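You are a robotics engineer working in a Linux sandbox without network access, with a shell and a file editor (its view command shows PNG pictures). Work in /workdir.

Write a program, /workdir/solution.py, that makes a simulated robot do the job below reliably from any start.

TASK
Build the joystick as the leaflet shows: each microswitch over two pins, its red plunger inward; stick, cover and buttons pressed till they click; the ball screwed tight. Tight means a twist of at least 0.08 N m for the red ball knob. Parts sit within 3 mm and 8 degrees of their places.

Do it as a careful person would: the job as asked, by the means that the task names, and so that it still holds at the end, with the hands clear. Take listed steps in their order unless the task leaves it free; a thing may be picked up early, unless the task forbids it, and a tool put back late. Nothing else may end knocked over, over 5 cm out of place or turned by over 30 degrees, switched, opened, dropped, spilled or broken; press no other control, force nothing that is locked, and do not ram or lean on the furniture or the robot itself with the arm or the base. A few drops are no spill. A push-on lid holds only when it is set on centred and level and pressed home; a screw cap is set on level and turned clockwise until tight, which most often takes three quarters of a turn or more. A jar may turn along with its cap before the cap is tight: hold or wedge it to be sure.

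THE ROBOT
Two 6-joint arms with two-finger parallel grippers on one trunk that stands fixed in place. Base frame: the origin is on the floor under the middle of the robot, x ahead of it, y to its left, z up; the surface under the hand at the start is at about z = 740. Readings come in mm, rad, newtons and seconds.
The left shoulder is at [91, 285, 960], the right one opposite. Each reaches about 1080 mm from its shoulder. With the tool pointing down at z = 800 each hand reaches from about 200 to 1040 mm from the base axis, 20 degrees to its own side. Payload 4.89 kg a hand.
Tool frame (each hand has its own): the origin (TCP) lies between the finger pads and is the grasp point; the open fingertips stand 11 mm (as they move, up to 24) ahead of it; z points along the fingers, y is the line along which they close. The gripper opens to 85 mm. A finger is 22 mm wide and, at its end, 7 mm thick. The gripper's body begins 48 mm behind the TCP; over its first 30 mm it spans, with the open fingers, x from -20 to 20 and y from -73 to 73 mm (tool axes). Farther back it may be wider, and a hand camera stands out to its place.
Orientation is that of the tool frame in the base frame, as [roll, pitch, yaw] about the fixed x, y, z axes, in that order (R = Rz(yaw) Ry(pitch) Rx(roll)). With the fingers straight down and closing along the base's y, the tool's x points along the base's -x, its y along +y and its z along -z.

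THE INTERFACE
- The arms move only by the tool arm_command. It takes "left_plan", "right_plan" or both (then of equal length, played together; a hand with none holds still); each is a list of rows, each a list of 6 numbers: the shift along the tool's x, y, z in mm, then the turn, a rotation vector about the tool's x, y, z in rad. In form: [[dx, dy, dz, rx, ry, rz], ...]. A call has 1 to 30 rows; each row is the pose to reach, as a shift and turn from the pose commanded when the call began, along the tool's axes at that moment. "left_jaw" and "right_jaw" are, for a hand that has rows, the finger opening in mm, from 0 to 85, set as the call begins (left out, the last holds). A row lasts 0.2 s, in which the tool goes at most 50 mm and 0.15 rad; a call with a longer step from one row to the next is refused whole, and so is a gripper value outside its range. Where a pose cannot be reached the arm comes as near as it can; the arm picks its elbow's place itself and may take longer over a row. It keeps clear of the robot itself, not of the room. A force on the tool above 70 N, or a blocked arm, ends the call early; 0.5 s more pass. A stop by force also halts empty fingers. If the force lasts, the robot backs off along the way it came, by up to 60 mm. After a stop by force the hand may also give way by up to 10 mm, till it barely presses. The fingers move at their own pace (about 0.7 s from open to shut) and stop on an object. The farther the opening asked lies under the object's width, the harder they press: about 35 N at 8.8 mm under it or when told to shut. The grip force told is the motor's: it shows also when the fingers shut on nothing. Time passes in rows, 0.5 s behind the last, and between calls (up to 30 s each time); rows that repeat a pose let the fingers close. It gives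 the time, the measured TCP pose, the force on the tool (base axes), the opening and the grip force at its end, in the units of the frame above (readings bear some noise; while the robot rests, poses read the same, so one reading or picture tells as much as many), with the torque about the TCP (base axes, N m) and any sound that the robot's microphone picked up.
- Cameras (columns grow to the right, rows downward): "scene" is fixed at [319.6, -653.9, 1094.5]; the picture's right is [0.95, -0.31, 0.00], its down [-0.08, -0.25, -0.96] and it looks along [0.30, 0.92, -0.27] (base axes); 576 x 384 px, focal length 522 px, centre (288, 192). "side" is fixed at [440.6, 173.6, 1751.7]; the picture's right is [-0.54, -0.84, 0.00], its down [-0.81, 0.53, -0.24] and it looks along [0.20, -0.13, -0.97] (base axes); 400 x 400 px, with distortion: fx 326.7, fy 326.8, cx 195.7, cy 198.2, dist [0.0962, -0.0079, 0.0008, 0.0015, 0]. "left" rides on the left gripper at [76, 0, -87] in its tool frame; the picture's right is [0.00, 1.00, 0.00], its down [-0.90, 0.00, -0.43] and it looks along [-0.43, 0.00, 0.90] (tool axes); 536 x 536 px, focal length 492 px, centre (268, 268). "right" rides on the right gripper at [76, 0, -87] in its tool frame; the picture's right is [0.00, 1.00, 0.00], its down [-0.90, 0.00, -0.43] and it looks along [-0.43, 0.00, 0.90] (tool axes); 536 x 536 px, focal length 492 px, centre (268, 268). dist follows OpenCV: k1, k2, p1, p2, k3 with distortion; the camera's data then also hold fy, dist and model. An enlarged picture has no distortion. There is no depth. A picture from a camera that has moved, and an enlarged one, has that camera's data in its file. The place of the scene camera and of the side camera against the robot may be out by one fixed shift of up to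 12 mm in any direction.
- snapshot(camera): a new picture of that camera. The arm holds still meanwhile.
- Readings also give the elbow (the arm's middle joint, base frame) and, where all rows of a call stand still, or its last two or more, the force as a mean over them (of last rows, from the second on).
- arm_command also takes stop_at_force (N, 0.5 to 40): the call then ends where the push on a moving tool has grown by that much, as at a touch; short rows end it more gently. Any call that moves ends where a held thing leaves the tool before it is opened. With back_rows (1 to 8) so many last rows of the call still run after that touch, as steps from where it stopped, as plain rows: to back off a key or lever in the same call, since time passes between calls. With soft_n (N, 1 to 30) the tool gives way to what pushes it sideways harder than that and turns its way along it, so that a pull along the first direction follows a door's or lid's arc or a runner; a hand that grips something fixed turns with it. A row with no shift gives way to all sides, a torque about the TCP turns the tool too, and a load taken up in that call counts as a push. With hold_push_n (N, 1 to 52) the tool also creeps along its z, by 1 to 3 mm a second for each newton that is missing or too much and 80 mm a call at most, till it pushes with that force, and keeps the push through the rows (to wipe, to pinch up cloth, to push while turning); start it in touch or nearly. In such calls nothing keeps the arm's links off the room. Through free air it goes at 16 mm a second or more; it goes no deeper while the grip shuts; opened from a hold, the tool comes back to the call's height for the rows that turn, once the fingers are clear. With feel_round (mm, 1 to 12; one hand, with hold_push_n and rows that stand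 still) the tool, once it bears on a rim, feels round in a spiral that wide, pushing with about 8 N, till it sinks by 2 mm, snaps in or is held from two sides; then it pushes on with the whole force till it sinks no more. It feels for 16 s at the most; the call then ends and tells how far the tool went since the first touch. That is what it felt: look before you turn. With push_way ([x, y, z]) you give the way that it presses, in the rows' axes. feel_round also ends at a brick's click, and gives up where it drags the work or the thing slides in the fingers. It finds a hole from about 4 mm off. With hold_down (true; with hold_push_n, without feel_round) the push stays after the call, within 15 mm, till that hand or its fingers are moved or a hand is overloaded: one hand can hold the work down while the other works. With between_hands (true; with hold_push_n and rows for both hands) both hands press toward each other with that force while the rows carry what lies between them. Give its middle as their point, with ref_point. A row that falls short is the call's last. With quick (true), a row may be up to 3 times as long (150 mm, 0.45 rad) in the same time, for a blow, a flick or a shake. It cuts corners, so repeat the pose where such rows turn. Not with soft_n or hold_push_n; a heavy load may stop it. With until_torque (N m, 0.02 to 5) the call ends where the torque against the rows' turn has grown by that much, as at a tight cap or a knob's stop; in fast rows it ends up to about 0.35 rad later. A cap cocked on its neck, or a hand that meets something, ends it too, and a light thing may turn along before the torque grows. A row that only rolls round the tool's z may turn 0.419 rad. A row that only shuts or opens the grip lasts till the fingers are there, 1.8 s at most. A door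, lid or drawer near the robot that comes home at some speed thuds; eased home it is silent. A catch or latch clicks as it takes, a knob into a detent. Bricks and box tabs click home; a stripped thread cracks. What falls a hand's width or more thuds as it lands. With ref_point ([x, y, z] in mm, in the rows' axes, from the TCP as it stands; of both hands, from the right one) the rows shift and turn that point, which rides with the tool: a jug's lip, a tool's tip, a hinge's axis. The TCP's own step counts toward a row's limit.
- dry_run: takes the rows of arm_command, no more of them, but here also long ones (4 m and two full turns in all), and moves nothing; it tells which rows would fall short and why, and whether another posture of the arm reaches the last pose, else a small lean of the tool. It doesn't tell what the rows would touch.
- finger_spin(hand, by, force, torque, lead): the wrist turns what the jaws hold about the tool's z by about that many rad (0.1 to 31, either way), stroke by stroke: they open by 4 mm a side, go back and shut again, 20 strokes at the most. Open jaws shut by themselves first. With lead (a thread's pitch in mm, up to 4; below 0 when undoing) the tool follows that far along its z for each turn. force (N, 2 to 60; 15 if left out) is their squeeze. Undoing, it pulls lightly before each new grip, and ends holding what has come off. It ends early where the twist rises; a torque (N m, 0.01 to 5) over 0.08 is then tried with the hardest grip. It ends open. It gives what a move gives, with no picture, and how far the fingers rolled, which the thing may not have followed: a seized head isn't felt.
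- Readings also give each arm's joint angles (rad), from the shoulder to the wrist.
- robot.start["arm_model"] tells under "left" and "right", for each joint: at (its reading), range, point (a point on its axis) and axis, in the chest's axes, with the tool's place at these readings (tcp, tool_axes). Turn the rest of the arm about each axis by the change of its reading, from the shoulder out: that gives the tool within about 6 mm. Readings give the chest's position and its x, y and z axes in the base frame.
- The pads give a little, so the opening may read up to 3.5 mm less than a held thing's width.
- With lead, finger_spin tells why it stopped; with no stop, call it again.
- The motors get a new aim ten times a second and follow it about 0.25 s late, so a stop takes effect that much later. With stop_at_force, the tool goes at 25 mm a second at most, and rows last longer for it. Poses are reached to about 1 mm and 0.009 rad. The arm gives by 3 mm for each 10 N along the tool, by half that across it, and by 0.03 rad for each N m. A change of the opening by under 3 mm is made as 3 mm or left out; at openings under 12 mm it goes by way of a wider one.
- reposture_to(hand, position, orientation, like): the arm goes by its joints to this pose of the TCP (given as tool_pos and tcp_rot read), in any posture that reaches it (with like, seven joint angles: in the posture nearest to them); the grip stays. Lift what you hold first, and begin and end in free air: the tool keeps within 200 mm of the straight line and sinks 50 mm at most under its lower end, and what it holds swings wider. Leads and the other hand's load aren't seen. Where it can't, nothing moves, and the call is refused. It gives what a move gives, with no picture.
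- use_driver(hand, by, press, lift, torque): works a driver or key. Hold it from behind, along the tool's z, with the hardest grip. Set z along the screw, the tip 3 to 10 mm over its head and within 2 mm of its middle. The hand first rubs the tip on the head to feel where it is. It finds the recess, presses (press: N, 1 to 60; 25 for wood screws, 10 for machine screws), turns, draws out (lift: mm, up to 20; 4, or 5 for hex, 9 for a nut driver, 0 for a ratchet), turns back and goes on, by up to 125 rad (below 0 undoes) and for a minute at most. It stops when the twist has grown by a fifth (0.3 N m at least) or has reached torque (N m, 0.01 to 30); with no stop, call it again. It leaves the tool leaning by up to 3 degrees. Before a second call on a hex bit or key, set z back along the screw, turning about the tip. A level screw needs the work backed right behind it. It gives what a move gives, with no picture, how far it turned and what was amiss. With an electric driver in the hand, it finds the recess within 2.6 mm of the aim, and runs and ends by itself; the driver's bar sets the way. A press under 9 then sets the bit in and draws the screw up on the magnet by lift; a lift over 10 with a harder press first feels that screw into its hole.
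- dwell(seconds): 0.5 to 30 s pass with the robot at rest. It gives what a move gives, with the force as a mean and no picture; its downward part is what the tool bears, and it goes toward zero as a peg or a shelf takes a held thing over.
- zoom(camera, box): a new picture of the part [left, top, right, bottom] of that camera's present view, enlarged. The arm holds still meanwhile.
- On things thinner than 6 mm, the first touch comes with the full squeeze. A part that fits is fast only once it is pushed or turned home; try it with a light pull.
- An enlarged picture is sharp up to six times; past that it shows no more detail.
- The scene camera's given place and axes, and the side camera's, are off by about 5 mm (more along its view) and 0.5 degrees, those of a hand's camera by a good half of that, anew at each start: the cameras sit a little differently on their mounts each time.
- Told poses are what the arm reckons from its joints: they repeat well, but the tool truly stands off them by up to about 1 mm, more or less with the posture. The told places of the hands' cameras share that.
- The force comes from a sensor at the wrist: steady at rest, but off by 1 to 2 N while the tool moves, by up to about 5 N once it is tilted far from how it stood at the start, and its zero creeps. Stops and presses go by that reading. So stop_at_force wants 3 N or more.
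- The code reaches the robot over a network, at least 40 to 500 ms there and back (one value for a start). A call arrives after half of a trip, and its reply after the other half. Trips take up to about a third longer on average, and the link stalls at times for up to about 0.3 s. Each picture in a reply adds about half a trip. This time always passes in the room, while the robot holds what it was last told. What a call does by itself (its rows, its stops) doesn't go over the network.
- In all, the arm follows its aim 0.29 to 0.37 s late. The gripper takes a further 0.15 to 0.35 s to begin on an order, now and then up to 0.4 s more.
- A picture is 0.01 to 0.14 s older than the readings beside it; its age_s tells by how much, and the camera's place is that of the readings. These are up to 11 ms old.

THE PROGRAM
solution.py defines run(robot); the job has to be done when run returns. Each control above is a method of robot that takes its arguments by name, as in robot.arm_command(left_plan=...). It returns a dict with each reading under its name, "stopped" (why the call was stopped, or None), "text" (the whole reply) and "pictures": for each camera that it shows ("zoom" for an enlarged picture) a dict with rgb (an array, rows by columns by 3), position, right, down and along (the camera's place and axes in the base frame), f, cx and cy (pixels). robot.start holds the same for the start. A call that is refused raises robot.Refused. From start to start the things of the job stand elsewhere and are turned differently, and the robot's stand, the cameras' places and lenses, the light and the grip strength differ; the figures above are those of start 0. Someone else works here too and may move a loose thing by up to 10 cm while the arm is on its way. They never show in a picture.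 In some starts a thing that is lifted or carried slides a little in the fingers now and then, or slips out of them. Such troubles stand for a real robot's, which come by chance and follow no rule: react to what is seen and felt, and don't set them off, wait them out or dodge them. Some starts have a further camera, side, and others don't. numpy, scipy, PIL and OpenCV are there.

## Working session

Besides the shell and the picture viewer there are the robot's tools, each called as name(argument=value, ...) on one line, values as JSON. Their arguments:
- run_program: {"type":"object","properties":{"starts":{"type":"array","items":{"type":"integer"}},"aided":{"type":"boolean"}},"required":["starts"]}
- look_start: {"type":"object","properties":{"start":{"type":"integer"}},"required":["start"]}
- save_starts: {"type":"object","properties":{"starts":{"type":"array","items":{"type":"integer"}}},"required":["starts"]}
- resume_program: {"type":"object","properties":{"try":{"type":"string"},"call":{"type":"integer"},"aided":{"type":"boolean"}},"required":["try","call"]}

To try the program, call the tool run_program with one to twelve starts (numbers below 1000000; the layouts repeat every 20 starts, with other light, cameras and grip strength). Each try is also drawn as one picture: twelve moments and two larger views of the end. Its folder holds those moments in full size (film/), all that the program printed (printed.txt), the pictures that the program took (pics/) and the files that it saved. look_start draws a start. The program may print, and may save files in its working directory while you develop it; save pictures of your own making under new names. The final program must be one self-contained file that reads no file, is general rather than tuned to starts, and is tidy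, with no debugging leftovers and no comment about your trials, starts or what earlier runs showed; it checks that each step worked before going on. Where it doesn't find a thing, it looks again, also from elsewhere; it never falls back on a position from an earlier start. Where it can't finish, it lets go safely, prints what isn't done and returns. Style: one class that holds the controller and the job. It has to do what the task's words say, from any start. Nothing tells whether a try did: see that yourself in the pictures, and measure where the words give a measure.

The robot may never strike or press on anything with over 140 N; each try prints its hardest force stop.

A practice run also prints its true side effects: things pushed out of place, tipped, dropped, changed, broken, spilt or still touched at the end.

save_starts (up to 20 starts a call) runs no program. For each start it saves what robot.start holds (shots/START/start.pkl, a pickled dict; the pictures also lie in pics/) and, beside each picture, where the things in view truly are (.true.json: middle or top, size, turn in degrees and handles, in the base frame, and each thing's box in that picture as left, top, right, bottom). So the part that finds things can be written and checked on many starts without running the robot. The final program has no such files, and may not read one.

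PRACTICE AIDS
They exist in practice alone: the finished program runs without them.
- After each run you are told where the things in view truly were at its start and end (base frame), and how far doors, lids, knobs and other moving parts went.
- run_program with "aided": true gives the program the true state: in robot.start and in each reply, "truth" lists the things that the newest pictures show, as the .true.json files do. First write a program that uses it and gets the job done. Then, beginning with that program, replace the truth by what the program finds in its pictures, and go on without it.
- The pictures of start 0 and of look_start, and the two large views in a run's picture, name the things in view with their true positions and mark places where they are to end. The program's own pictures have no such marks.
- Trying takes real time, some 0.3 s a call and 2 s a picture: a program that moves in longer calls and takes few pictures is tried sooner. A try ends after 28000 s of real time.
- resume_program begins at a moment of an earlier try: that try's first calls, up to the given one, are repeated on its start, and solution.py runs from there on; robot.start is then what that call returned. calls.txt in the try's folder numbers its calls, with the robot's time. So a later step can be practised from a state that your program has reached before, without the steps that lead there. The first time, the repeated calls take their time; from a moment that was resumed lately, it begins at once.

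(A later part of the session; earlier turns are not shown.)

View /tmp/m.png

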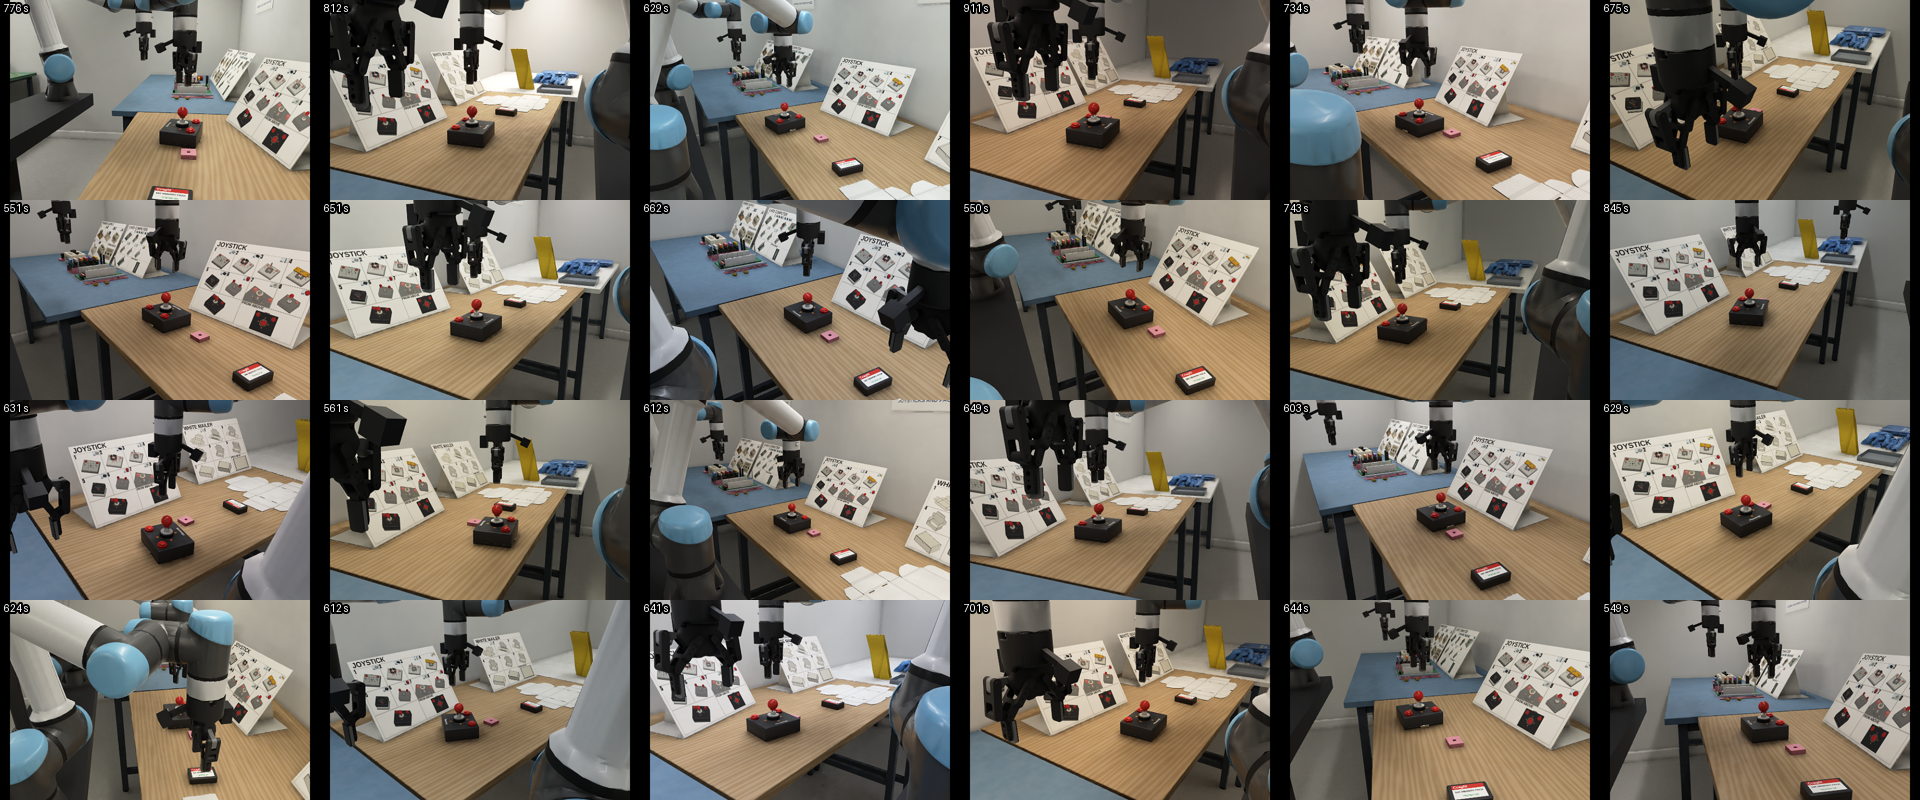

